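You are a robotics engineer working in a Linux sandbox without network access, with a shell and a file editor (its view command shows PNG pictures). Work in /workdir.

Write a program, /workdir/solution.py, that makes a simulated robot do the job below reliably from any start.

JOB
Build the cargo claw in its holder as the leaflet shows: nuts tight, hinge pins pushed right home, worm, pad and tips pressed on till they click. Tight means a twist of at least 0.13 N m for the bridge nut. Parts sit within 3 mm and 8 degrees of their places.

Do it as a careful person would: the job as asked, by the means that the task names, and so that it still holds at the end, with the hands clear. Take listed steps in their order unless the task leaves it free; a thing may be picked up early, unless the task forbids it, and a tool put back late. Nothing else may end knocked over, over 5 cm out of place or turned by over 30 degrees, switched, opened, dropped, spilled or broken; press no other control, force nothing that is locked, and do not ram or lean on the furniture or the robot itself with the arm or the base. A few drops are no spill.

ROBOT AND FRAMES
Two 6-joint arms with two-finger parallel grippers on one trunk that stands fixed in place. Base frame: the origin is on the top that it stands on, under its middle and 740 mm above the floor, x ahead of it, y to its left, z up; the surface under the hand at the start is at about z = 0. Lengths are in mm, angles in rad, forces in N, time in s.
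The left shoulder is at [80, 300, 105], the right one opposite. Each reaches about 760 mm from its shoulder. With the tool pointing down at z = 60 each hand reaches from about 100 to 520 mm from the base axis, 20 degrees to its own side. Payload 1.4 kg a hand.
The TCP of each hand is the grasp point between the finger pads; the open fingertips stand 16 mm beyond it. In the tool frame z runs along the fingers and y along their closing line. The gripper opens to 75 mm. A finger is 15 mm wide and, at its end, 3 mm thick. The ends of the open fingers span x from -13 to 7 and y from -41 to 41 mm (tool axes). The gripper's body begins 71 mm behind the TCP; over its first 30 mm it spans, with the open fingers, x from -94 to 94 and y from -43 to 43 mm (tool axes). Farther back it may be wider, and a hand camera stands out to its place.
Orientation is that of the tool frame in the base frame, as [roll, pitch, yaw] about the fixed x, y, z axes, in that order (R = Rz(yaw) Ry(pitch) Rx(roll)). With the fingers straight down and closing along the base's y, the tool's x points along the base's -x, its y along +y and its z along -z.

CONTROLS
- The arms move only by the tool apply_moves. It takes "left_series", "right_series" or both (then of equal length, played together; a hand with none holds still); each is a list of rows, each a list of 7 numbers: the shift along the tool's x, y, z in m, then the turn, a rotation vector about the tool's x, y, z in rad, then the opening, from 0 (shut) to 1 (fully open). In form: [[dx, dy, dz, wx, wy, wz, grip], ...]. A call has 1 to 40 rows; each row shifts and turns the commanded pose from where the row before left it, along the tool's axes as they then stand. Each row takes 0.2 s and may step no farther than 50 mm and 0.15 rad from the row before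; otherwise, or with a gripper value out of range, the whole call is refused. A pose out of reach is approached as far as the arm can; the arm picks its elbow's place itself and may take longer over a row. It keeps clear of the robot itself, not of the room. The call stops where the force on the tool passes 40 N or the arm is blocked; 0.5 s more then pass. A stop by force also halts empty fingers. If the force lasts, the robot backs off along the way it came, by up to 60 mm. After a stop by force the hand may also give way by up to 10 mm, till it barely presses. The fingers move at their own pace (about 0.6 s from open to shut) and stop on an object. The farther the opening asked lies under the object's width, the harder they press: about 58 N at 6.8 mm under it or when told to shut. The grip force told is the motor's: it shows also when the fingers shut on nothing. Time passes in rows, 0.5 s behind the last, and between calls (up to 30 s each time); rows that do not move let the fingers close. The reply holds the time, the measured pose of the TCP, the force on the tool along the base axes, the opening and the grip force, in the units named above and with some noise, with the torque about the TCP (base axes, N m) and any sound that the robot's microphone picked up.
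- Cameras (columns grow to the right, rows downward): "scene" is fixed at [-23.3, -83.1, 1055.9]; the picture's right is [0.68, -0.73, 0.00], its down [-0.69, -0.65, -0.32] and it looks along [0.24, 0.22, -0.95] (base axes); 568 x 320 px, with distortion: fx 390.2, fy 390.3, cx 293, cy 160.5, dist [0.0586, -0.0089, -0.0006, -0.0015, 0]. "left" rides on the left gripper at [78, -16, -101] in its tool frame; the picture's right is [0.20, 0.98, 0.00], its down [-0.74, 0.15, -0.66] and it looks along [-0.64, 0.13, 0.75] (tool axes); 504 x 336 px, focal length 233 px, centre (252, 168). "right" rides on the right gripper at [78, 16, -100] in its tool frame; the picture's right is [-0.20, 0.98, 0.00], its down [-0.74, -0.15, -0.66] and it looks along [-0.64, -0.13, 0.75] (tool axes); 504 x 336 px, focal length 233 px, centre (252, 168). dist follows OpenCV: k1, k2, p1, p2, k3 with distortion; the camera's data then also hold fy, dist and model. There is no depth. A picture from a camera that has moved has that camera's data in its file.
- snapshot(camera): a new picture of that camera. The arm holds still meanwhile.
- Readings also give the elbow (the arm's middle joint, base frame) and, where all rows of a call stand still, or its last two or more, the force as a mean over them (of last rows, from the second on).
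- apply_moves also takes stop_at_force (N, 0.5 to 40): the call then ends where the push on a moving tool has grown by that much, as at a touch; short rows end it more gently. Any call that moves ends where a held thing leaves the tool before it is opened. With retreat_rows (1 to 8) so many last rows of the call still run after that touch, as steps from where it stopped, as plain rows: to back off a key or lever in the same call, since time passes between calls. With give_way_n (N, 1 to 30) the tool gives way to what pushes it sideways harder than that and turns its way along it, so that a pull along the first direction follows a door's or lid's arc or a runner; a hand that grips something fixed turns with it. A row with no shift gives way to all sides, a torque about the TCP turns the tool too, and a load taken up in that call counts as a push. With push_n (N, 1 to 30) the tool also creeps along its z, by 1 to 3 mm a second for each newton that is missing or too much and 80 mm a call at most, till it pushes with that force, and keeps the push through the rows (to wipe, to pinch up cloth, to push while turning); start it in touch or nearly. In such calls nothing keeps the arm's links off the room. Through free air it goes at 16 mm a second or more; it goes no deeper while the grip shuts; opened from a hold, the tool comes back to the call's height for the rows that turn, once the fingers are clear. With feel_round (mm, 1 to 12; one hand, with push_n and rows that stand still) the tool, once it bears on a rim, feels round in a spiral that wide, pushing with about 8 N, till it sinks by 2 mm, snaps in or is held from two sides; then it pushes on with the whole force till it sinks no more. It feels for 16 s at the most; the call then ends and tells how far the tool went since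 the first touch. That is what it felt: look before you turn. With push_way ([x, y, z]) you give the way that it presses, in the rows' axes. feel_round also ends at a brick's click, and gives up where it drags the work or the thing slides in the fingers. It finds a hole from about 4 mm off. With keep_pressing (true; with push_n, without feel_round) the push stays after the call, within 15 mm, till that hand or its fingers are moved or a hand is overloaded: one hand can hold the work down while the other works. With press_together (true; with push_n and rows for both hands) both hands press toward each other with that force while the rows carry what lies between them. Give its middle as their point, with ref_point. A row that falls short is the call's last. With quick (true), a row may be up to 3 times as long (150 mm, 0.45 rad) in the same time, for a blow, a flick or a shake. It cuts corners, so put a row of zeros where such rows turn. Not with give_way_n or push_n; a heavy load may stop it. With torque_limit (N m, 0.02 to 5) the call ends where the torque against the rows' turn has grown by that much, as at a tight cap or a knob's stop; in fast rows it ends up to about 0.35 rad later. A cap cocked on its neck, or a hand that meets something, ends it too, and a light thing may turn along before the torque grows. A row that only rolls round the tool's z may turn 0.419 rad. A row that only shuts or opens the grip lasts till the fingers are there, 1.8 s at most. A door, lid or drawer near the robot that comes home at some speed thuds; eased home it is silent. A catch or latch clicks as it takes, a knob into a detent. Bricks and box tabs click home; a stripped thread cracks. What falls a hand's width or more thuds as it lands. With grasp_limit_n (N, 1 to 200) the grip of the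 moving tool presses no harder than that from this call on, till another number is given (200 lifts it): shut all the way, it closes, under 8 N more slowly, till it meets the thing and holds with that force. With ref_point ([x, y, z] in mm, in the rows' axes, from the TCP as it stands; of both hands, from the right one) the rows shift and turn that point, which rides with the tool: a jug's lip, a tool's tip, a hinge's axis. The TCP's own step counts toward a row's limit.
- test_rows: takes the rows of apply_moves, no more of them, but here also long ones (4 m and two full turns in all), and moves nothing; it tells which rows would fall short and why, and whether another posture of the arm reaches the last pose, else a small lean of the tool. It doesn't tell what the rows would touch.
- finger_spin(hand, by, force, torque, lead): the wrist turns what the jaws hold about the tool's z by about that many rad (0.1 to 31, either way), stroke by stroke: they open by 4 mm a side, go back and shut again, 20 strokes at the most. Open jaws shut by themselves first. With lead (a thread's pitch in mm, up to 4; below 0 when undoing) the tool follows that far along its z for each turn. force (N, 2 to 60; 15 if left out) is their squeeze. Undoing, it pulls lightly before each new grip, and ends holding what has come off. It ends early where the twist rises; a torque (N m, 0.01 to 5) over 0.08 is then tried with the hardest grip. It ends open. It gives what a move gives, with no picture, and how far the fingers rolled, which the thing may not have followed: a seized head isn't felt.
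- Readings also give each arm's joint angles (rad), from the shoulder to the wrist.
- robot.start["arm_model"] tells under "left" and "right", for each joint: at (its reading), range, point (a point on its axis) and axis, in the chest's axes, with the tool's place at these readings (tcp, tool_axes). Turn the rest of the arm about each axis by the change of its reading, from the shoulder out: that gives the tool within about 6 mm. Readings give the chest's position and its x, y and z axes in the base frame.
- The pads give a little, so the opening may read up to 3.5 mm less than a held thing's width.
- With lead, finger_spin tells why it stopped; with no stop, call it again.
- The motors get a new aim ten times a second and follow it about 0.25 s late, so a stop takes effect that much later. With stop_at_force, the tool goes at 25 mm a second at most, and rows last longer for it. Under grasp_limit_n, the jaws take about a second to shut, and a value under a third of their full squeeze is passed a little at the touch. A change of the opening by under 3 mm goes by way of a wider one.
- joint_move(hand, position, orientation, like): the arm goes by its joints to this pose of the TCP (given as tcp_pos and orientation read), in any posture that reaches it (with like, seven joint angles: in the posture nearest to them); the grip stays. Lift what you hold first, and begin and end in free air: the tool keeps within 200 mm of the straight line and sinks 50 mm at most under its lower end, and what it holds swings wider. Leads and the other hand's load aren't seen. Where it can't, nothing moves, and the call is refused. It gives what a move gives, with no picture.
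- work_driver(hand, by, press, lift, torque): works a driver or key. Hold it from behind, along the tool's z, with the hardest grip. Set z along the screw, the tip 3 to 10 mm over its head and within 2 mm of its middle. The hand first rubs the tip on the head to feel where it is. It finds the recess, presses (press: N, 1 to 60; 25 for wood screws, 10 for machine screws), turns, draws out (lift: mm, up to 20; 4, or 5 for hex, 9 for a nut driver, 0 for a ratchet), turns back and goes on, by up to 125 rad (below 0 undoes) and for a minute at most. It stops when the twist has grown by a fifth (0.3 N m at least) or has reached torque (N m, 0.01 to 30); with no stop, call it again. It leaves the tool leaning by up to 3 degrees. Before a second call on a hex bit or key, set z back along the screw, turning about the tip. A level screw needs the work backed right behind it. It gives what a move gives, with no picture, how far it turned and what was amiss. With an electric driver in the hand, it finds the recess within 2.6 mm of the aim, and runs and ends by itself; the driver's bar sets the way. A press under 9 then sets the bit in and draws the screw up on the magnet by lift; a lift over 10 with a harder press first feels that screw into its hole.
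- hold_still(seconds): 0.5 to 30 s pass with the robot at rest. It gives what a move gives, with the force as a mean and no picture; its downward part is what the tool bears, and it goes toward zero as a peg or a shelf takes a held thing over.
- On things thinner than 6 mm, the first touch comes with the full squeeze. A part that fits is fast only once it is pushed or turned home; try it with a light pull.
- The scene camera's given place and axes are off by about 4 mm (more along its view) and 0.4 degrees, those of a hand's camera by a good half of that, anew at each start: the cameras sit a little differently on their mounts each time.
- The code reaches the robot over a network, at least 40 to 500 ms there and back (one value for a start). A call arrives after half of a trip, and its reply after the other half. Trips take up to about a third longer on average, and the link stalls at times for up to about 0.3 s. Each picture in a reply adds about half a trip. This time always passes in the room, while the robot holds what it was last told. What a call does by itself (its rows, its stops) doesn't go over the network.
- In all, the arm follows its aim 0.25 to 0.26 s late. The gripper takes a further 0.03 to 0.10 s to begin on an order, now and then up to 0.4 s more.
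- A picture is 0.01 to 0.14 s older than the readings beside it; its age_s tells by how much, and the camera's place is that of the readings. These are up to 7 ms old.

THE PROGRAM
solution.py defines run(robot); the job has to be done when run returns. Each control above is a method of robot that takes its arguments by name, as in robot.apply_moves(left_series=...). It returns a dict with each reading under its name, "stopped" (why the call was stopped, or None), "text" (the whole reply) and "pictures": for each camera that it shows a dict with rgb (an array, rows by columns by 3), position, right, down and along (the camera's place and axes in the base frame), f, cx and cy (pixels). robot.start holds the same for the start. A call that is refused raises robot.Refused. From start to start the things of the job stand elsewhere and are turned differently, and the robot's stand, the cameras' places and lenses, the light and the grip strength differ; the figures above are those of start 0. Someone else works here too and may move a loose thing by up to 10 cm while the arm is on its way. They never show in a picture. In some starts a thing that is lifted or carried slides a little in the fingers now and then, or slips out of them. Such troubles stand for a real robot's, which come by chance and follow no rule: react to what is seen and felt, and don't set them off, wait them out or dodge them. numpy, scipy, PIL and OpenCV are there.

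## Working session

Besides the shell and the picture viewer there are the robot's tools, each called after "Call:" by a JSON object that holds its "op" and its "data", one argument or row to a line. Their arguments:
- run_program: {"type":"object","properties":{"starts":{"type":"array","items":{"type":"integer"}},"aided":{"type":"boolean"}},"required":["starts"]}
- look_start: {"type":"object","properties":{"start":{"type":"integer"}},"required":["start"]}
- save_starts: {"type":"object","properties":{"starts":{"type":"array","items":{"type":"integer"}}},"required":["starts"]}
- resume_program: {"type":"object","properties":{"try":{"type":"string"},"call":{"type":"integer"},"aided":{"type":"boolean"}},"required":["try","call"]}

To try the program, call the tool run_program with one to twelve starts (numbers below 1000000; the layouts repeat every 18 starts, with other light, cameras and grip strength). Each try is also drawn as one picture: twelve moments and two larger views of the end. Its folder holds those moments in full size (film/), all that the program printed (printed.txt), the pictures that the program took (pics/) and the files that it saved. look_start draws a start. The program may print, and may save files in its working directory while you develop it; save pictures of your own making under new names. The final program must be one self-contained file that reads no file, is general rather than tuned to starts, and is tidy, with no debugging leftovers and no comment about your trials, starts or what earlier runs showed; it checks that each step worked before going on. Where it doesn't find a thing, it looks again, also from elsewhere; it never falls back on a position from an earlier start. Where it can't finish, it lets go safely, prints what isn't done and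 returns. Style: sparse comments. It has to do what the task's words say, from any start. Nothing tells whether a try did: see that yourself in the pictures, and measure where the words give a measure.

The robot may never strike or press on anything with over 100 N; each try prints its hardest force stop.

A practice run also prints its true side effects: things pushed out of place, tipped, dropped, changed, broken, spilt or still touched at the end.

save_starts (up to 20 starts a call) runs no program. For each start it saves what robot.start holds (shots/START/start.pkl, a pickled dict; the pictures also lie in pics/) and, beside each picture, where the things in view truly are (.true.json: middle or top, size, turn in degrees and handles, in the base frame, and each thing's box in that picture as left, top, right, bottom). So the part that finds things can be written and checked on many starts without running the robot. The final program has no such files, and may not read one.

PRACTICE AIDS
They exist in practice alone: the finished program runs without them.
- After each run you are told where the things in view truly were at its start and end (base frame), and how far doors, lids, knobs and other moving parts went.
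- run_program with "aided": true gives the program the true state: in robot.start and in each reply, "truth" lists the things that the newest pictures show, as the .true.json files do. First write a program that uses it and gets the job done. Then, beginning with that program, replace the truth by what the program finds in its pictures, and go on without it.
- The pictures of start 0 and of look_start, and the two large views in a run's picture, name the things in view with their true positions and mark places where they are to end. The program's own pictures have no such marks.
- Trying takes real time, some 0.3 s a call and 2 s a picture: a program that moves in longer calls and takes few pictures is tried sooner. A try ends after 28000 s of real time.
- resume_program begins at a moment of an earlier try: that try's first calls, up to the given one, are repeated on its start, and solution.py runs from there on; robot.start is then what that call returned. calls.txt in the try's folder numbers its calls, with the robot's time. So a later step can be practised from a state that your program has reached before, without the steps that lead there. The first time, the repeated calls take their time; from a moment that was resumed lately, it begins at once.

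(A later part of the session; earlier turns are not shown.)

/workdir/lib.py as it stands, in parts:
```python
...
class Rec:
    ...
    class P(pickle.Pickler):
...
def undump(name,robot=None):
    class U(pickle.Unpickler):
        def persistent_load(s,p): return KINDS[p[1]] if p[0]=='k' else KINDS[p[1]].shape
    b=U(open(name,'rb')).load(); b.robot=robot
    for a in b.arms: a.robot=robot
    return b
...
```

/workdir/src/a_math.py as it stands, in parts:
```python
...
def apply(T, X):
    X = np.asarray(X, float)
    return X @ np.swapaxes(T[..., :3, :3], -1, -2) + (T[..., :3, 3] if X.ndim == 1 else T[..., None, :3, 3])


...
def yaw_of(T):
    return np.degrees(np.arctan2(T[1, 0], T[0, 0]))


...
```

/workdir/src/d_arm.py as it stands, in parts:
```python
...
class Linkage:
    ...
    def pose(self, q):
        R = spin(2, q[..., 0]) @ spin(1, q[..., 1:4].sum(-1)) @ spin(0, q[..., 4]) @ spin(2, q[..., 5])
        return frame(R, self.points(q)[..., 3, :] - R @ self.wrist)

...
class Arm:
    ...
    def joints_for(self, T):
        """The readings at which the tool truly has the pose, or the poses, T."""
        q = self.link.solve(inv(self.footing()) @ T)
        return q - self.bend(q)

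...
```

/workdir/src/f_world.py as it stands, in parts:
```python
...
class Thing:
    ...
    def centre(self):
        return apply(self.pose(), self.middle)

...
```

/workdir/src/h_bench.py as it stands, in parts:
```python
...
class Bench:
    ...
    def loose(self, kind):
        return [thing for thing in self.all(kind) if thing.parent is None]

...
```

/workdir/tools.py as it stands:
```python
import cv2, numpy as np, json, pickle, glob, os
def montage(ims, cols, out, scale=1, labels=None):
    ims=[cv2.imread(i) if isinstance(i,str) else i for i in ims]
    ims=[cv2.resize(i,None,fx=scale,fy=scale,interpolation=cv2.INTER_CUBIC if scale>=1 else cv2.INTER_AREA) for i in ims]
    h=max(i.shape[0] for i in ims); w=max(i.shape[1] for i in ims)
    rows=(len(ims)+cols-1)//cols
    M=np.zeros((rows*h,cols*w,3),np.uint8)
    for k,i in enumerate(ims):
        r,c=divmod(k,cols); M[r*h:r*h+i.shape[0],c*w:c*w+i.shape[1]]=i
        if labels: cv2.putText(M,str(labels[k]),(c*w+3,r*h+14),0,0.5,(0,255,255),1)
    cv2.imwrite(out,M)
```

```bash
cd /workdir && cat > t9.py <<'EOF'
from lib import *
for n in (0,15):
    b=undump(f'runs/018_start{n}/end.pkl')
    print(n,[p.centre().round() for p in b.loose(PIN)],[round(yaw_of(p.pose())) for p in b.loose(PIN)])
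    for nm,T,p in b.shunned:
        a=b.arms[nm=='right']; q=a.joints_for(T); P=apply(T,HAND_BODY)
        print(' ',nm,p,T[:3,3].round(),'z',T[:3,2].round(1),'q',q.round(2),'foot',norm(P[:,:2]-a.link.base[:2],axis=1).min().round(),'mast',norm(P[:,:2],axis=1).min().round())
EOF
python t9.py; grep -c test_rows runs/018_start0/calls.txt; grep -h "NOTE" runs/018_*/log.txt | grep -v "heard: snap" | cut -c1-330 | sort | uniq -c | sort -rn | head -20
```

```text
0 [array([139., 207.,   6.]), array([151., 361.,   6.]), array([219., 474.,   6.])] [6, 28, 23]
  left 6 [ 120. -175.   19.] z [ 0.1 -0.3 -0.9] q [-1.49  0.68  1.06  0.98 -0.1  -0.34] foot 336.0 mast 70.0
  left inf [ 120. -173.   19.] z [ 0.2 -0.5 -0.9] q [-1.52  0.53  1.35  0.68 -0.17 -0.34] foot 323.0 mast 56.0
  right 6 [ 123. -182.   18.] z [-0.2  0.5 -0.8] q [ 0.69 -0.72  2.48  1.17 -0.6  -1.25] foot 69.0 mast 180.0
  right inf [ 126. -182.   18.] z [-0.2  0.5 -0.9] q [ 0.1  -0.43  2.54  1.2  -0.51  1.19] foot 65.0 mast 176.0
  left inf [144. 357.  18.] z [-0.4 -0.2 -0.9] q [ 0.6   0.1   2.15  1.33 -0.06  0.06] foot 59.0 mast 332.0
  left 2 [288. 167. 162.] z [ 0.1 -0.1 -1. ] q [-0.57 -0.08  1.49  1.48  0.04  0.2 ] foot 136.0 mast 286.0
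  left 2 [269. 181. 157.] z [ 0.3 -0.  -0.9] q [-0.43 -0.4   1.78  1.38 -0.09 -1.25] foot 159.0 mast 195.0
  left 2 [235. 212. 127.] z [ 0.5 -0.5 -0.7] q [ 0.22 -0.88  2.28  1.14  0.59 -0.77] foot 73.0 mast 211.0
15 [array([286., 176.,   6.]), array([260., 132.,   6.]), array([170., 281.,   6.])] [3, -35, 1]
  right 2 [ 281. -113.  112.] z [ 0.2  0.2 -0.9] q [ 0.68 -0.1   1.74  1.15 -0.07 -0.08] foot 151.0 mast 245.0
  right 2 [ 278. -116.  121.] z [ 0.2  0.2 -0.9] q [ 0.68 -0.12  1.72  1.18 -0.07 -0.08] foot 146.0 mast 245.0
  left inf [123. 198.  18.] z [ 0.5 -0.1 -0.9] q [-1.41 -0.73  2.48  1.25 -0.49 -1.23] foot 58.0 mast 175.0
  left 6 [132. 197.  19.] z [ 0.3 -0.  -1. ] q [-0.99 -0.61  2.41  1.17 -0.19 -0.82] foot 63.0 mast 176.0
  left inf [165. 284.  17.] z [-0.6 -0.  -0.8] q [-0.06  0.27  2.05  1.44  0.07 -0.03] foot 74.0 mast 284.0
  left inf [156. 281.  17.] z [-0.6 -0.  -0.8] q [-0.08  0.24  2.08  1.43  0.07 -0.03] foot 65.0 mast 278.0
41
     11     NOTE right ['stopped in row 7 (right hand): the arm was blocked (hand on something outside); the commanded pose is now the measured one']
      9     NOTE right ['stopped in row 4 (right hand): the arm was blocked (hand on something outside); the commanded pose is now the measured one']
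      3     NOTE left ['stopped in row 7 (left hand): the arm was blocked; the commanded pose is now the measured one']
      3     NOTE left ['stopped in row 4 (left hand): the arm was blocked; the commanded pose is now the measured one']
      2     NOTE right ['stopped in row 7 (right hand): the arm was blocked; the commanded pose is now the measured one']
      2     NOTE right ['stopped in row 4 (right hand): the arm was blocked; the commanded pose is now the measured one']
      1     NOTE right ['stopped in row 4 (right hand): the force on the tool passed its limit at 40 N (the readings are from after the stop); the commanded pose is now the measured one']
      1     NOTE right ['stopped in row 13 (right hand): the held thing left the tool; the commanded pose is now the measured one']
      1     NOTE right ['stopped in row 1 (right hand): the force on the tool passed its limit at 40 N (the readings are from after the stop); the commanded pose is now the measured one']
      1     NOTE right ['stopped (right hand): the held thing left the tool; the commanded pose is now the measured one']
      1     NOTE right ["right hand out of reach, approached as far as the arm can: row 3 (row 3: the arm would meet the robot's body; short by 3.0 mm and 0.0 rad)"]
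      1     NOTE left ['stopped in row 10 (left hand): the held thing left the tool; the commanded pose is now the measured one']
      1     NOTE left ['heard: pop']
      1     NOTE left ["left hand out of reach, approached as far as the arm can: row 24 (row 24: the arm would meet the robot's body; short by 6.0 mm and 0.017 rad)", "stopped in row 24 (left hand): the arm was blocked (arm near the robot's body); the commanded pose is now the measured one"]
```

```bash
cd /workdir && wc -l src/*.py lib.py drive.py && cat drive.py lib.py
```

```text
   113 src/a_math.py
   171 src/b_solid.py
   193 src/c_fit.py
   407 src/d_arm.py
   133 src/e_parts.py
   259 src/f_world.py
    90 src/g_space.py
   180 src/h_bench.py
   154 src/i_plan.py
   339 src/j_hand.py
   193 src/k_job.py
   147 lib.py
    40 drive.py
  2419 total
import sys; sys.path.insert(0,'/workdir')
from lib import *
import traceback,resource
CAP=2150
class Cap(Exception): pass
def run(robot):
    n=int(re.findall(r'start(\d+)',os.getcwd())[0])
    robot=Spy(robot); b=Job(robot); pickle.dump(robot.start,open('start.pkl','wb')); spy_views(b)
    fill,send,attempt=Job.fill,Arm.send,Job.attempt
    def snd(a,*k,**o):
        if robot.clock>CAP: raise Cap()
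        return send(a,*k,**o)
    def att(b,step,tries):
        try: return attempt(b,step,min(tries,4))
        except Setback as e:
            log('FAILED',e)
            if tries==6: raise
    def fil(b,seats):
        seats=[s for s in seats if s.parent is not None]
        if not seats: return [None]
        try: return fill(b,seats)
        except Setback as e:
            log('FAILED',seats[0].kind.name,e); return [s.part for s in seats if s.part or len(seats)==1]
    def find(b,kind,old=Job.find):
        if getattr(b,'gone',{}).get(kind.name,0)>=1 and not b.loose(kind): raise Setback('gone')
        if getattr(b,'gone',{}).get(kind.name,0)>=1: return
        try: old(b,kind)
        finally:
            if len(b.all(kind))<kind.count: b.gone={**getattr(b,'gone',{}),kind.name:1}
    Job.fill,Arm.send,Job.attempt,Job.find=fil,snd,att,find
    try:
        b.wake(); b.attempt(b.survey,2); dump(b)
        log('SURVEY',robot.clock,[a.name for a in b.hands],b.ends,{k.name:len(b.all(k)) for k in PARTS if len(b.all(k))!=k.count},truth_error(b,[t for r in RECORD for t in r['truth'] or []])[:0])
        b.build_drive()
        b.build_fingers()
        b.finish()
    except Cap: log('CAPPED')
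    except Exception: log('CRASH',traceback.format_exc()[-900:])
    log('END',robot.clock,len(RECORD),'cpu %.0f'%time.process_time(),'rss',resource.getrusage(0).ru_maxrss//1000)
    pickle.dump(RECORD,open('rec.pkl','wb')); dump(b,'end.pkl')
import glob,os,sys,pickle,time
sys.path.insert(0,'/workdir')
for _f in sorted(glob.glob('/workdir/src/*.py')): exec(compile(open(_f).read(),_f,'exec'))
from tools import montage
np.set_printoptions(precision=2,suppress=True,linewidth=170)
def draw(pic,lines,k=3,win=None,gam=0.7):
    im=pic.rgb[:,:,::-1]
    if win is None: win=(0,0,504,336)
    x0,y0,w,h=win
    M=np.array([[k,0,-k*x0+(k-1)/2],[0,k,-k*y0+(k-1)/2]],float)
    o=cv2.warpAffine(im,M,(int(w*k),int(h*k)),flags=cv2.INTER_CUBIC); o=(255*np.clip(o/230.,0,1)**gam).astype(np.uint8)
    for uv,c in lines:
        for i,p in enumerate(uv):
            q=M@[p[0],p[1],1]
            if abs(q).max()>1e4: continue
            cc=c if isinstance(c,tuple) else ((0,200,0) if c[i]>0.3 else (0,0,255))
            cv2.circle(o,(int(q[0]*8),int(q[1]*8)),8,cc,-1,cv2.LINE_AA,3)
    return o
def fituv(f): return (f.line.pic.project(apply(f.T,f.line.X)),f.w)
class Fake:
    def __init__(s,n): s.start=pickle.load(open(f'/workdir/shots/{n}/start.pkl','rb'))
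DOWN=np.diag([-1,1,-1.])
def lean(a,t,p=(0,0,0),roll=0): return frame((turn_z(a)@turn_y(-t)@turn_z(roll))[:3,:3]@DOWN,p)
def which(robot):
    p=robot.start['pictures']['scene']['position']
    return int(np.argmin([np.linalg.norm(pickle.load(open(f'/workdir/shots/{s}/start.pkl','rb'))['pictures']['scene']['position']-p) for s in range(18)]))
def notes(t): return [l for l in t.split('\n') if l.strip() and not any(l.startswith(k) for k in ('clock','left_','right_','chest')) and 'allow a turn' not in l and l!='taken' and not l.startswith(('stops so far','hardest press'))]
LOG=open('log.txt','w') if 'runs' in os.getcwd() else sys.stdout
def log(*a): print(*a,file=LOG,flush=True)
RECORD=[]; FITS=[]
class Spy:
    "wraps the robot: keeps the last truth"
    def __init__(s,robot): s.r=robot; s.start=robot.start; s.Refused=robot.Refused; s.truth=robot.start.get('truth'); s.clock=0; s.calls=0
    def __getattr__(s,k):
        f=getattr(s.r,k)
        def g(*a,**kw):
            r=f(*a,**kw); s.calls+=1; s.last=r; s.clock=r.get('clock',s.clock)
            if k=='snapshot': s.truth=r.get('truth')
            return r
        return g
def record(v,b,**kw):
    A=v.arm; os.makedirs('mine',exist_ok=True); j=os.path.abspath('mine/%03d.png'%len(RECORD)); cv2.imwrite(j,v.pic.rgb[:,:,::-1],[cv2.IMWRITE_PNG_COMPRESSION,1])
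    RECORD.append(dict(h=A.name,png=j,f=v.pic.f,c=v.pic.centre+0.5,q=[a.q.copy() for a in b.arms],way=A.way.copy(),w=[a.width for a in b.arms],truth=b.robot.truth,C=A.camera()[0],**kw))
def replay(b,r):
    for a,q,w in zip(b.arms,r['q'],r['w']): a.note(a.link.pose(q)); a.width=w
    A=b.arms[r['h']=='right']; A.way=r['way'].copy()
    return A,Picture(dict(rgb=rgb_of(r),f=r['f'],cx=r['c'][0],cy=r['c'][1]))
def refine(builder,P,obs,fixed=(),iters=4,psig=3.0,wide=2.0,verbose=True):
    """obs: list of dict(pic,T,T0,cov,others). joint fit of parameters and poses"""
    keys=[k for k in P if k not in fixed]; P=dict(P); P0=dict(P)
    for it in range(iters):
        sh=Shape(builder(P)); dV=[]
        for k in keys:
            Q=dict(P); Q[k]+=0.01; dV.append((np.vstack([V for V,_ in builder(Q)])-sh.V)/0.01)
        dV=np.array(dV); A=np.eye(len(keys))/psig**2; b=np.array([(P0[k]-P[k]) for k in keys])/psig**2; sc=[]
        for o in obs:
            f=Fit(o['pic'],sh,o['T0'],o['cov'],o.get('others',()),o['T'],(wide if it<iters-2 else 1.2,),step=o.get('step',2.5))
            o['T']=f.T; o['fit']=f; l=f.line; sc.append(f.score)
            if f.count<6: continue
            r,w,J=l.match(f.T,wide*0.7 if it<iters-2 else 0.8)
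            e=sh.ends[l.edge]; dX=dV[:,e[:,0]]*(1-l.t)[None,:,None]+dV[:,e[:,1]]*l.t[None,:,None]
            K=np.einsum('knj,nj->nk',dX,J[:,:3]); pr=inv(o['cov'])
            Hjj=J.T@(J*w[:,None])+pr; Hjk=J.T@(K*w[:,None]); gj=J.T@(w*r)-pr@untwist(inv(o['T0'])@f.T)
            A+=K.T@(K*w[:,None])-Hjk.T@np.linalg.solve(Hjj,Hjk); b+=K.T@(w*r)-Hjk.T@np.linalg.solve(Hjj,gj)
        d=np.linalg.solve(A,b)
        for k,x in zip(keys,d): P[k]+=x
    sd=np.sqrt(np.diag(inv(A)))
    if verbose: print('score',np.mean(sc).round(3),', '.join('%s=%.2f'%(k,P[k])+('?' if s>0.25 else '') for k,s in zip(keys,sd)))
    return P
def G(p): return type('o',(),p)
SH={'bearing bridge':'bridge','bridge nut':'nut','bronze bush':'bush','claw servo':'servo','hinge pin':'pin','palm pad':'pad','rubber tip':'tip','toothed finger':'finger','worm gear':'worm'}
def tpose(t):
    "pose of my model from a truth entry (upright things)"
    n=SH[t['name']]; c=t['centre']; y=t['yaw']; T=shift(c[0],c[1],t['foot_top_z'][0])
    if n=='servo': return T@turn_z(y+90)@shift(0,-10.1)
    if n=='finger': return T@turn_z(y)@shift(1.3)
    if n=='bridge': return T@turn_z(y+90)
    if n=='pin': return shift(*c)@turn_z(y+90)@shift(1)
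    return T@turn_z(y)
class Rec:
    def __init__(s,d): s.start=pickle.load(open(d+'/start.pkl','rb')); s.rec=pickle.load(open(d+'/rec.pkl','rb'))
    def truths(s):
        T={}
        for r in s.rec:
            for t in r['truth'] or []:
                if t['name'] in SH: T[(t['name'],tuple(t['centre']))]=t
        return [T[k] for k in sorted(T)]
DBG=[]
def spy_views(b):
    "record every view"
    old=View.__init__
    def init(v,arm,things,pic=None):
        old(v,arm,things,pic)
        if pic is None: record(v,b,tag=sys._getframe(1).f_code.co_name,clock=b.robot.clock)
    View.__init__=init
def truth_error(b,TR):
    o=[]
    for th in b.things:
        m=[t for t in TR if SH.get(t['name'])==th.kind.name and norm(tpose(t)[:3,3]-th.pose()[:3,3])<25]
        if m:
            e=tpose(m[0])[:3,3]-th.pose()[:3,3]; dy=0 if th.kind.round else wrap(yaw_of(tpose(m[0]))-yaw_of(th.pose()),360/len(th.kind.turns) if th.kind is not PIN else 360)
            if norm(e)>3.5 or abs(dy)>4: o.append('%s e%.0f y%.0f'%(th.kind.name,norm(e),dy))
        else: o.append('%s@%s/%.0f'%(th.kind.name,th.pose()[:2,3].round().astype(int),yaw_of(th.pose())))
    return ' '.join(o)
def dump(b,name='bench.pkl'):
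    r=b.robot; b.robot=None
    for a in b.arms: a.robot=None
    class P(pickle.Pickler):
        def persistent_id(s,o):
            if isinstance(o,Kind): return ('k',o.name)
            if isinstance(o,Shape):
                for k in KINDS.values():
                    if k.shape is o: return ('s',k.name)
    P(open(name,'wb')).dump(b); b.robot=r
    for a in b.arms: a.robot=r
def undump(name,robot=None):
    class U(pickle.Unpickler):
        def persistent_load(s,p): return KINDS[p[1]] if p[0]=='k' else KINDS[p[1]].shape
    b=U(open(name,'rb')).load(); b.robot=robot
    for a in b.arms: a.robot=robot
    return b
KINDS={k.name:k for k in PARTS+[HOLDER,RACK]}
SHOWN=[0]
def show(view,fits):
    "log the fits of a view and keep a picture of them"
    SHOWN[0]+=1; n=len(RECORD)-1
    log('    #%d'%n,' '.join('%s:%.2f/%.1f%s'%(t.kind.name,f.score,f.surprise,'' if f.good else '!') for t,f in fits), (untwist(inv(shift(*PINCH))@fits[0][0].local())[:3] if isinstance(fits[0][0].parent,Arm) else ''))
    if RECORD: RECORD[-1]['fits']=[(t.kind.name,f.T,f.good,f.line.pic.project(apply(f.T,f.line.X)).astype(np.float32),getattr(f,'w',np.zeros(len(f.line))).astype(np.float32)) for t,f in fits]; RECORD[-1]['items']=[(t.kind.name,inv(view.arm.camera()[0])@t.pose()) for t in view.things]; RECORD[-1]['lens']=view.arm.lens_pose()
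def tell(b,part):
    m=[t for t in getattr(b.robot,'truth',None) or [] if SH.get(t['name'])==part.kind.name and norm(t['centre']-part.centre())<25]
    h=[t for t in getattr(b.robot,'truth',None) or [] if 'holder' in t['name']]
    return ['true %s yaw %s z %s'%(np.array(t['centre']),t['yaw'],t['foot_top_z']) for t in m]
def checkpoint(b):
    if 'runs' in os.getcwd():
        n=b.robot.calls; dump(b,'bench%d.pkl'%n); log('CHECKPOINT',n,b.robot.clock,'cpu %.0f'%time.process_time()); pickle.dump(RECORD,open('rec.pkl','wb'))

def rgb_of(r): return cv2.imread(r['png'])[:,:,::-1].copy() if isinstance(r['png'],str) else cv2.imdecode(r['png'],1)
def pic_of(r): return Picture(dict(rgb=rgb_of(r),f=r['f'],cx=r['c'][0],cy=r['c'][1]))
def resume(robot,path):
    "continue from a checkpoint pickle"
    robot=Spy(robot); b=undump('/workdir/runs/'+path,robot); robot.calls=int(re.findall(r'\d+',path)[-1]); robot.clock=robot.start['clock']; spy_views(b)
    b.__dict__.setdefault('shunned',[])
    for a in b.arms:
        if not hasattr(a,'flex'): a.flex,a.strain=b.belief.add(0,a.FLEX/2),np.zeros(6)
    return b
BIAS=[0]
def TEST_BIAS(k): return BIAS[0]*(k==0)
```

```bash
cd /workdir && cat src/a_math.py src/d_arm.py
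```

```text
import itertools
import re
from collections import namedtuple
from functools import cached_property

import cv2
import numpy as np
from numpy.linalg import inv, norm
from scipy.sparse.csgraph import dijkstra
from scipy.spatial import ConvexHull
from scipy.spatial.transform import Rotation

cv2.setNumThreads(1)
rad = np.radians
UP = np.array([0.0, 0.0, 1.0])


# ---------------------------------------------------------------- frames

def skew(v):
    return np.array([[0, -v[2], v[1]], [v[2], 0, -v[0]], [-v[1], v[0], 0]], float)


def rot(v):
    t = norm(v)
    if t < 1e-12:
        return np.eye(3)
    K = skew(np.asarray(v) / t)
    return np.eye(3) + np.sin(t) * K + (1 - np.cos(t)) * K @ K


def rotvec(R):
    w = np.array([R[2, 1] - R[1, 2], R[0, 2] - R[2, 0], R[1, 0] - R[0, 1]]) / 2
    s, c = norm(w), (R[0, 0] + R[1, 1] + R[2, 2] - 1) / 2
    if c < -0.95:
        return Rotation.from_matrix(R).as_rotvec()
    return w if s < 1e-9 else w * np.arctan2(s, c) / s


def frame(R, p=(0, 0, 0)):
    T = np.zeros(np.broadcast_shapes(np.shape(R)[:-2], np.shape(p)[:-1]) + (4, 4))
    T[..., :3, :3], T[..., :3, 3], T[..., 3, 3] = R, p, 1
    return T


def shift(x=0, y=0, z=0):
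    return frame(np.eye(3), (x, y, z))


def spin(axis, a):
    """Rotations about a coordinate axis, for one angle or many."""
    R, i, j = np.zeros(np.shape(a) + (3, 3)), (axis + 1) % 3, (axis + 2) % 3
    R[..., axis, axis] = 1
    R[..., i, i] = R[..., j, j] = np.cos(a)
    R[..., j, i], R[..., i, j] = np.sin(a), -np.sin(a)
    return R


def turn_x(deg):
    return frame(spin(0, rad(deg)))


def turn_y(deg):
    return frame(spin(1, rad(deg)))


def turn_z(deg):
    return frame(spin(2, rad(deg)))


def moved(T, d):
    return frame(T[..., :3, :3], T[..., :3, 3] + d)


def apply(T, X):
    X = np.asarray(X, float)
    return X @ np.swapaxes(T[..., :3, :3], -1, -2) + (T[..., :3, 3] if X.ndim == 1 else T[..., None, :3, 3])


def twist(x):
    return frame(rot(x[3:]), x[:3])


def untwist(T):
    return np.concatenate([T[:3, 3], rotvec(T[:3, :3])])


def adjoint(T):
    A = np.zeros((6, 6))
    A[:3, :3] = A[3:, 3:] = T[:3, :3]
    A[:3, 3:] = skew(T[:3, 3]) @ T[:3, :3]
    return A


def spread(mm, deg):
    """Covariance of a pose from its spreads along and about its own axes."""
    return np.diag(np.r_[np.ones(3) * mm, rad(np.ones(3) * deg)] ** 2)


def yaw_of(T):
    return np.degrees(np.arctan2(T[1, 0], T[0, 0]))


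def wrap(deg, period=360):
    return (deg + period / 2) % period - period / 2


def unit(v):
    return np.asarray(v, float) / max(norm(v), 1e-12)


def angle(a, b):
    return np.degrees(np.arccos(np.clip(unit(a) @ unit(b), -1, 1)))
# ---------------------------------------------------------------- the arms

class Setback(Exception):
    """A step went wrong in a way that a fresh look and another try may mend."""


class Belief:
    """Mean and covariance of all the small unknowns: the arms' errors and the poses of things."""

    def __init__(self):
        self.x, self.P = np.zeros(0), np.zeros((0, 0))

    def add(self, mean, sd):
        first = len(self.x)
        self.x = np.r_[self.x, np.ones(6) * mean]
        self.P = np.pad(self.P, (0, 6))
        self.P[first:, first:] = np.diag((np.ones(6) * sd) ** 2)
        return slice(first, first + 6)

    def reset(self, block, cov):
        self.x[block] = self.P[block] = self.P[:, block] = 0
        self.P[block, block] = cov

    def fade(self, block, keep, sd):
        self.x[block] *= keep
        self.P[block] *= keep
        self.P[:, block] *= keep
        self.P[block, block] += np.diag(sd ** 2) * (1 - keep ** 2)

    def loosen(self, block, cov):
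        self.P[block, block] += cov

    def tie(self, block, H):
        """Adds H @ x to a block."""
        F = np.eye(len(self.x))
        F[block] += H
        self.x, self.P = F @ self.x, F @ self.P @ F.T

    def learn(self, h, change, sd):
        """Takes in one reading, which puts h @ x higher by change."""
        gain = self.P @ h / (h @ self.P @ h + sd ** 2)
        self.x += gain * change
        self.P -= np.outer(gain, h @ self.P)

    def absorb(self, H, before, change, after):
        """Takes in that H @ x has moved by change and its covariance has shrunk from before to after."""
        K = np.linalg.solve(before, H @ self.P).T
        self.x += K @ change
        self.P -= K @ (before - after) @ K.T
        self.P = (self.P + self.P.T) / 2


class Linkage:
    """An arm's kinematics. Its angles are heading, shoulder, elbow, wrist pitch, wrist tilt and roll."""

    def __init__(self, model, chest):
        real = [i for i, (low, high) in enumerate(model["range"]) if high > low]
        at, span, P, A = (np.array(model[k], float)[real] for k in ("at", "range", "point", "axis"))
        P += chest
        tool = frame(Rotation.from_matrix(np.array(model["tool_axes"]).T).as_matrix(), np.add(model["tcp"], chest))
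        wrist = P[5] + unit(A[5]) * ((P[4] - P[5]) @ unit(A[5]))
        ahead = np.cross(A[1], UP)
        self.base = P[0] * [1, 1, 0]
        plane = (np.array([P[1], P[2], P[3], wrist]) - self.base) @ np.array([ahead, UP]).T
        self.shoulder, self.lengths = plane[0], norm(np.diff(plane, axis=0), axis=1)
        self.wrist = apply(inv(tool), wrist)
        now = self.solve(tool)
        signs = np.sign((self.chain(now)[2] * A).sum(1))
        self.limits = np.sort(now[:, None] + signs[:, None] * (span - at[:, None]))
        self.limits[2, 0] = 0.12

    def points(self, q):
        """Shoulder, elbow, wrist pitch joint and wrist, for one set of angles or many."""
        pitch = np.cumsum(q[..., 1:4], axis=-1)
        steps = np.stack([np.sin(pitch), np.cos(pitch)], -1) * self.lengths[:, None]
        r, z = np.moveaxis(self.shoulder + np.cumsum(np.insert(steps, 0, 0, axis=-2), axis=-2), -1, 0)
        return self.base + np.stack([r * np.cos(q[..., :1]), r * np.sin(q[..., :1]), z], -1)

    def pose(self, q):
        R = spin(2, q[..., 0]) @ spin(1, q[..., 1:4].sum(-1)) @ spin(0, q[..., 4]) @ spin(2, q[..., 5])
        return frame(R, self.points(q)[..., 3, :] - R @ self.wrist)

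    def chain(self, q):
        """The tool's pose, and a point and the axis of each joint."""
        T, P, M = self.pose(q), self.points(q), spin(2, q[0]) @ spin(1, q[1:4].sum())
        return T, np.vstack([self.base, P, P[3]]), np.array([UP, M[:, 1], M[:, 1], M[:, 1], M[:, 0], T[:3, 2]])

    def solve(self, T):
        """Angles for one or many tool poses; nan where the arm is too short."""
        R = T[..., :3, :3]
        W = T[..., :3, 3] + R @ self.wrist - self.base
        heading = np.arctan2(W[..., 1], W[..., 0])
        c, s = np.cos(heading)[..., None], np.sin(heading)[..., None]
        ahead, side = c * R[..., 0, :] + s * R[..., 1, :], c * R[..., 1, :] - s * R[..., 0, :]
        pitch = np.arctan2(ahead[..., 2], R[..., 2, 2]) % (2 * np.pi)
        r = np.hypot(W[..., 0], W[..., 1]) - self.shoulder[0] - self.lengths[2] * np.sin(pitch)
        z = W[..., 2] - self.shoulder[1] - self.lengths[2] * np.cos(pitch)
        a, b = self.lengths[:2]
        bend = (r * r + z * z - a * a - b * b) / (2 * a * b)
        elbow = np.arccos(np.where(abs(bend) < 1, bend, np.nan))
        shoulder = np.arctan2(r, z) - np.arctan2(b * np.sin(elbow), a + b * np.cos(elbow))
        return np.stack([heading, shoulder, elbow, pitch - shoulder - elbow, -np.arcsin(np.clip(side[..., 2], -1, 1)),
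                         np.arctan2(side[..., 0], side[..., 1])], -1)

    def room(self, q):
        """How far the angles keep from the joints' ends."""
        return np.nan_to_num(np.minimum(q - self.limits[:, 0], self.limits[:, 1] - q).min(-1), nan=-1)

    @staticmethod
    def load(q):
        """Rough torques of the arm's own weight, in N m."""
        upper, fore, hand = np.moveaxis(np.sin(np.cumsum(q[..., 1:4], axis=-1)), -1, 0)
        wrist = hand * (1.0 + 0.5 * np.cos(q[..., 4]))
        tilt = 0.5 * np.sin(q[..., 4]) * np.cos(q[..., 1:4].sum(-1))
        return np.stack([0 * tilt, 8.6 * upper + 5.2 * fore + wrist, 5.2 * fore + wrist, wrist, tilt, 0 * tilt], -1)


def camera_pose(data):
    axes = np.array([data["right"], data["down"], data["along"]]).T
    return frame(Rotation.from_matrix(axes).as_matrix(), data["position"])


def leeway(way, across, along, tilt, roll):
    """Weights that make one unit of each of these errors of a pose, given in mm and degrees."""
    weight, A = np.zeros((6, 6)), np.outer(way, way)
    weight[:3, :3], weight[3:, 3:] = (np.eye(3) - A) / across + A / along, np.degrees((np.eye(3) - A) / tilt + A / roll)
    return weight


class Arm:
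    """One arm: where it truly is, and how to move it in spite of its soft, sticky joints."""

    DRIFT = np.array([1.5, 1.5, 2, 3, 3, 3]) / 1000
    FLEX = np.array([1, 1.35, 2, 6, 14, 10]) / 1000
    FRICTION = np.array([[5.5, 4.5, 18, 13, 11, 10], [4.7, 8.5, 10, 13, 10, 9]]) / 1000
    FRICTION_PER_LOAD = np.array([[0, 2.3, 0, 0, 0, 0], [0, 1.2, 0, 0, 0, 0]]) / 1000
    SCATTER = np.array([1.5, 2.4, 2.6, 1.9, 1.6, 2]) / 1000
    JITTER = 0.0007
    HOME = shift(338, 0, 115) @ turn_y(180)
    STIFFNESS = np.array([80, 80, 80, 10, 10, 10])
    WIDEST = 75.0

    def __init__(self, robot, name, belief):
        self.robot, self.name, self.belief = robot, name, belief
        self.link = Linkage(robot.start["arm_model"][name], np.array(robot.start["chest position"], float))
        self.offset = belief.add(np.array([0, 0, 10, 14, 0, 0]) / 1000, np.array([25, 12, 15, 30, 32, 30]) / 1000)
        self.play = belief.add(np.array([-3, -1, -0.5, -1.5, -2, -3]) / 1000, np.array([1, 0.7, 0.7, 1.5, 1.5, 2]) / 1000)
        self.sag = belief.add(np.array([0, 0.3, 0, 6, 14, 0]) / 1000, np.array([0, 0.7, 0.9, 2, 4, 0]) / 1000)
        self.drift, self.flex, self.strain = belief.add(0, self.DRIFT), belief.add(0, self.FLEX / 2), np.zeros(6)
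        self.jitter = belief.add(0, self.JITTER)
        self.stand = belief.add(0, np.array([1, 1, 1.5, 0.004, 0.005, 0.001]))
        self.mount = belief.add(0, np.array([1.8, 1.8, 3, 0.005, 0.005, 0.005]))
        self.way, self.q, self.held = np.zeros(6), self.link.solve(moved(self.HOME, self.link.base)), None
        # The readings are zeroed at the home pose: there the joints' errors leave the TCP in place.
        T, G = self.place()
        G[:, self.stand] = G[:, self.drift] = G[:, self.jitter] = 0
        belief.tie(self.stand, np.vstack([skew(T[:3, 3]) @ G[3:] - G[:3], 0 * G[3:]]))
        self.q, self.trim = None, np.zeros((2, 6))
        self.read(robot.start)
        self.aim, self.opening, self.clicks, self.refuge = self.q.copy(), self.width, 0, None
        self.lens = None

    def read(self, reply):
        get = lambda key: np.array(reply[f"{self.name}_{key}"], float)
        self.note(frame(Rotation.from_euler("xyz", get("orientation")).as_matrix(), get("tcp_pos")))
        self.width, self.force, self.moment = float(get("grip_width")), get("contact_force"), get("moment")
        self.squeeze, self.clock = float(get("finger_force")), reply["clock"]
        strain = self.jacobian(self.tool()[:3, 3]).T @ np.r_[self.force / 1000, self.moment] * np.clip(norm(self.force) / 1.5 - 1.6, 0, 1)
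        self.belief.fade(self.flex, np.exp(-norm(strain - self.strain)), self.FLEX / 2)
        self.strain = strain

    def note(self, T):
        q = self.link.solve(T)
        if self.q is not None:
            self.way = np.clip(self.way + (q - self.q) * (abs(q - self.q) > 0.002) / 0.004, -1, 1)
            self.belief.fade(self.drift, np.exp(-norm(q - self.q) / 0.5), self.DRIFT)
            self.belief.fade(self.jitter, np.exp(-norm(q - self.q) / 0.001), np.full(6, self.JITTER))
        self.q = q

    def bend(self, q):
        """How far the links stand from the readings q when the tool touches nothing."""
        x = self.belief.x
        return x[self.offset] + x[self.drift] + x[self.jitter] + x[self.play] * self.way + x[self.sag] * self.link.load(q)

    def true_angles(self):
        return self.q + self.bend(self.q) + (self.FLEX + self.belief.x[self.flex]) * self.strain

    def footing(self):
        return shift(*self.link.base) @ twist(self.belief.x[self.stand]) @ shift(*-self.link.base)

    def tool(self, q=None):
        return self.footing() @ self.link.pose(self.true_angles() if q is None else q + self.bend(q))

    def joints_for(self, T):
        """The readings at which the tool truly has the pose, or the poses, T."""
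        q = self.link.solve(inv(self.footing()) @ T)
        return q - self.bend(q)

    def lens_pose(self):
        return self.lens @ twist(self.belief.x[self.mount])

    def place(self):
        """The tool's pose, and its world twist per change of the belief."""
        T, P, A = self.link.chain(self.true_angles())
        J, G = np.vstack([np.cross(P, A).T, A.T]), np.zeros((6, len(self.belief.x)))
        G[:, self.offset] = G[:, self.drift] = G[:, self.jitter] = J
        G[:, self.play], G[:, self.sag] = J * self.way, J * self.link.load(self.q)
        G[:, self.flex] = J * self.strain
        G[:, self.stand] = adjoint(shift(*self.link.base))
        return self.footing() @ T, G

    def camera(self):
        T, G = self.place()
        C = T @ self.lens_pose()
        G[:, self.mount] = adjoint(C)
        return C, G

    def jacobian(self, point):
        """Shift of a point that rides with the tool, and turn of the tool, per turn of each joint."""
        _, P, A = self.link.chain(self.true_angles())
        return np.vstack([np.cross(A, apply(inv(self.footing()), point) - P).T, A.T])

    def hear(self, reply):
        self.clicks += bool(re.search("heard:.*(snap|click)", reply.get("text", "")))
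        if notes(reply.get("text", "")): log("    NOTE", self.name, notes(reply["text"]))  #dev
        return reply

    def snapshot(self):
        data = self.hear(self.robot.snapshot(camera=self.name))["pictures"][self.name]
        if self.lens is None:
            self.lens = inv(self.link.pose(self.q)) @ camera_pose(data)
        T = camera_pose(data) @ inv(self.lens)
        since = untwist(inv(self.link.pose(self.q)) @ T)
        if norm(since[:3]) > 1.3 or norm(since[3:]) > 0.005:
            log("    crept", since * [1, 1, 1, 1000, 1000, 1000])  #dev
            self.note(T)
        return Picture(data)

    def play_rows(self, rows, **options):
        reply = self.hear(self.robot.apply_moves(**{self.name + "_series": rows}, **options))
        self.read(reply)
        return not reply["stopped"] and "out of reach" not in reply["text"]

    def sync(self, q):
        """Sets the commanded pose outright; rows only step from it, and a stop of either arm changes it."""
        self.aim, T = self.within_limits(q), self.link.pose(self.within_limits(q))
        try:
            self.read(self.hear(self.robot.joint_move(hand=self.name, position=T[:3, 3].tolist(),
                                                      orientation=Rotation.from_matrix(T[:3, :3]).as_euler("xyz").tolist())))
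        except self.robot.Refused:
            log("    SYNC refused")  #dev
            pass

    def rows(self, aims, opening):
        poses = self.link.pose(np.array([self.aim, *aims]))
        steps = [untwist(inv(a) @ b) for a, b in zip(poses, poses[1:])]
        return [[*(s[:3] / 1000).tolist(), *s[3:].tolist(), float(np.clip(opening / self.WIDEST, 0, 1))] for s in steps]

    def spaced(self, aims):
        """The aims, with more between them where a row would be too long."""
        out = []
        for a, b in zip([self.aim, *aims], aims):
            step = untwist(inv(self.link.pose(a)) @ self.link.pose(b))
            n = int(max(norm(step[:3]) / 44, norm(step[3:]) / 0.147)) + 1
            out += [a + (b - a) * k / n for k in range(1, n + 1)]
        return out

    def send(self, aims, opening=None, **options):
        """Plays commanded angles as rows. Tells whether all of them ran."""
        self.opening = self.opening if opening is None else opening
        aims = self.spaced(aims)
        for first in range(0, len(aims), 40):
            part = aims[first:first + 40]
            if not self.play_rows(self.rows(part, self.opening), **options):
                self.sync(self.q)
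                return False
            self.aim = part[-1]
        return True

    def admits(self, T):
        """Whether the robot's own guard lets the tool come down to T, with some room for the aim's lead."""
        q = self.within_limits(self.joints_for(moved(T, 16 * unit((self.link.base - T[:3, 3]) * [1, 1, 0]))))
        above = np.r_[q[0], -0.2, 1.1, 1.6, q[4:]]
        rows = self.rows([*np.linspace(self.aim, above, 7)[1:], *np.linspace(above, q, 7)[1:]], self.opening)
        short = re.search(r"fall short: row ([\d, ]+)", self.robot.test_rows(**{self.name + "_series": rows})["text"])
        return not short or str(len(rows)) not in re.findall(r"\d+", short[1])

    def lead(self, change, q):
        """How far the aim must run ahead, against friction, for the joints to move by change at the angles q."""
        back, forth = (self.FRICTION[k] + self.trim[k] + self.FRICTION_PER_LOAD[k] * self.link.load(q) for k in (0, 1))
        return np.where(change > 0, forth, back) * np.tanh(change / 0.002)

    def within_limits(self, q):
        return np.clip(q, self.link.limits[:, 0] + 0.004, self.link.limits[:, 1] - 0.004)

    def resample(self, path, speed):
        """Angles along a path from here, one a row, at about speed mm/s and easing out."""
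        dense = [self.q]
        for q in path:
            n = int(abs(q - dense[-1]).max() / 0.04) + 1
            dense += list(dense[-1] + (q - dense[-1]) * np.arange(1, n + 1)[:, None] / n)
        poses = self.link.pose(np.array(dense))
        steps = [untwist(inv(a) @ b) for a, b in zip(poses, poses[1:])]
        time = np.cumsum([0] + [max(norm(s[:3]) / speed, norm(s[3:]) / min(0.62, speed / 150)) + 1e-6 for s in steps])
        n = int(time[-1] / 0.2 + 0.8) + 1
        pace = np.minimum(np.minimum(np.arange(1, n + 1), np.arange(n, 0, -1)) / 1.7, 1)
        at = np.cumsum(pace) / pace.sum() * time[-1]
        return np.array([np.interp(at, time, joint) for joint in np.transpose(dense)]).T

    def follow(self, path, speed=190, opening=None, rest=1):
        """Moves through a list of angles, as they will be read."""
        path = self.resample(path, speed)
        aims = list(self.within_limits(path + self.lead(np.diff(np.vstack([self.q, path]), axis=0), path)))
        return self.send(aims + aims[-1:] * rest, opening)

    def line(self, goal, start=None):
        """Angles along a straight line to a true tool pose."""
        start = self.tool() if start is None else start
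        step = untwist(inv(start) @ goal)
        n = int(norm(step[:3]) / 15 + norm(step[3:]) / 0.1) + 1
        return self.joints_for(np.array([start @ twist(step * k / n) for k in range(1, n + 1)]))

    def wait(self, rows=1, opening=None):
        return self.send([self.aim] * rows, opening)

    def shut(self, newtons=200):
        self.opening = 0
        self.play_rows(self.rows([self.aim] * 2, 0), grasp_limit_n=newtons)

    def strain_for(self, q, force, point, torque=0):
        """How far the aim must lie past the angles q for a point that rides with the tool to bear on something."""
        T, P, A = self.link.chain(q)
        return (np.cross(A, apply(T, point) - P) @ force / 1000 + A @ UP * torque) * (1 / self.STIFFNESS + self.FLEX)

    def push(self, force, point, rows=3):
        """Presses with a force at a point that rides with the tool and bears on something."""
        q = self.joints_for(self.tool())
        change = self.strain_for(q, force, point)
        aim = self.within_limits(q + change + self.lead(change / 10, q))
        return self.send([self.aim + (aim - self.aim) * k / rows for k in range(1, rows + 1)] + [aim])

    def sweep(self, poses, force, point, **options):
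        """Goes through true tool poses, one a row, while pressing with a force."""
        Q = self.joints_for(poses)
        aims = Q + self.lead(np.diff(np.vstack([self.q, Q]), axis=0), Q) + [self.strain_for(q, force, point) for q in Q]
        return self.send([*self.within_limits(aims), self.within_limits(aims[-1])], **options)

    def relax(self):
        """Takes the load off the tool."""
        q = self.joints_for(self.tool())
        aim = self.within_limits(q + 0.5 * self.lead(q - self.q, q))
        return self.send([(self.aim + aim) / 2, aim])

    def error(self, goal, point):
        """The shift of a point that rides with the tool, and the turn, that lead to a tool pose."""
        T = self.tool()
        return np.r_[apply(goal, point) - apply(T, point), rotvec(goal[:3, :3] @ T[:3, :3].T)]

    def choose(self, goal, point, weight):
        """The turns toward a tool pose of those joints that will get there most exactly."""
        error, J = weight @ self.error(goal, point), weight @ self.jacobian(apply(self.tool(), point))
        scatter, best = (J * J).sum(0) * self.SCATTER ** 2, (np.inf, None)
        for chosen in itertools.product((0, 1), repeat=6):
            part = J * chosen
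            change = np.linalg.solve(part.T @ part + 25 * np.eye(6), part.T @ error)
            cost = norm(error - J @ change) ** 2 + 0.8 * scatter @ chosen
            if any(chosen) and cost < best[0] and self.link.room(self.q + change) > 0.005:
                best = cost, change
        if best[1] is None:
            raise Setback("the arm cannot get there")
        return best[1]

    def creep(self, change, preload=0):
        """Turns some joints slowly. The others are held, against as much of a preload as their friction bears."""
        start = self.joints_for(self.tool())
        held = np.clip(preload, 0.6 * self.lead(-np.ones(6), start), 0.6 * self.lead(np.ones(6), start))
        lead, n = np.where(change == 0, held, self.lead(np.sign(change), start)), 2 + int(abs(change).max() / 0.02)
        aims = [start + 0.7 * lead] + [start + lead + change * min(k / n, 1) for k in range(1, n + 2)]
        if not self.send(list(self.within_limits(np.array(aims)))):
            raise Setback("the arm cannot get there")
        return self.q - start

    def nudge(self, goal, point, weight):
        """One correction toward a tool pose; what it falls short by tells of the joints' friction."""
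        change, free = self.choose(goal, point, weight), norm(self.force) < 3
        went = self.creep(change)
        if free and norm(self.force) < 3:
            self.trim[(change > 0) * 1, range(6)] += 0.4 * np.clip((change - went) * np.sign(change), -0.005, 0.005)
            self.trim = np.clip(0.98 * self.trim, -0.003, 0.006)
        log("      nudge", (change * 1000).round(1), (went * 1000).round(1))  #dev
        if free and norm(self.force) < 3 and abs(change - went)[:3].max() > 0.013:
            log("    DESYNC")  #dev
            self.sync(self.q)

    def settle(self, goal, point, weight, tries=3):
        for _ in range(tries):
            if norm(weight @ self.error(goal, point)) > 1:
                self.nudge(goal, point, weight)

    def advance(self, way, point, mm):
        """Moves a point that rides with the tool a short way, by few joints. Returns how far it went."""
        T = self.tool()
        change = self.choose(moved(T, 3 * way), point, leeway(way, 0.5, 0.5, 1.5, 1.5))
        change *= mm / max(way @ self.jacobian(apply(T, point))[:3] @ change, 1.5)
        went = self.creep(change, self.strain_for(self.q, 3 * way, point))
        log("      advance", (change * 1000).round(1), (went * 1000).round(1))  #dev
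        return way @ (apply(self.tool(), point) - apply(T, point))
```

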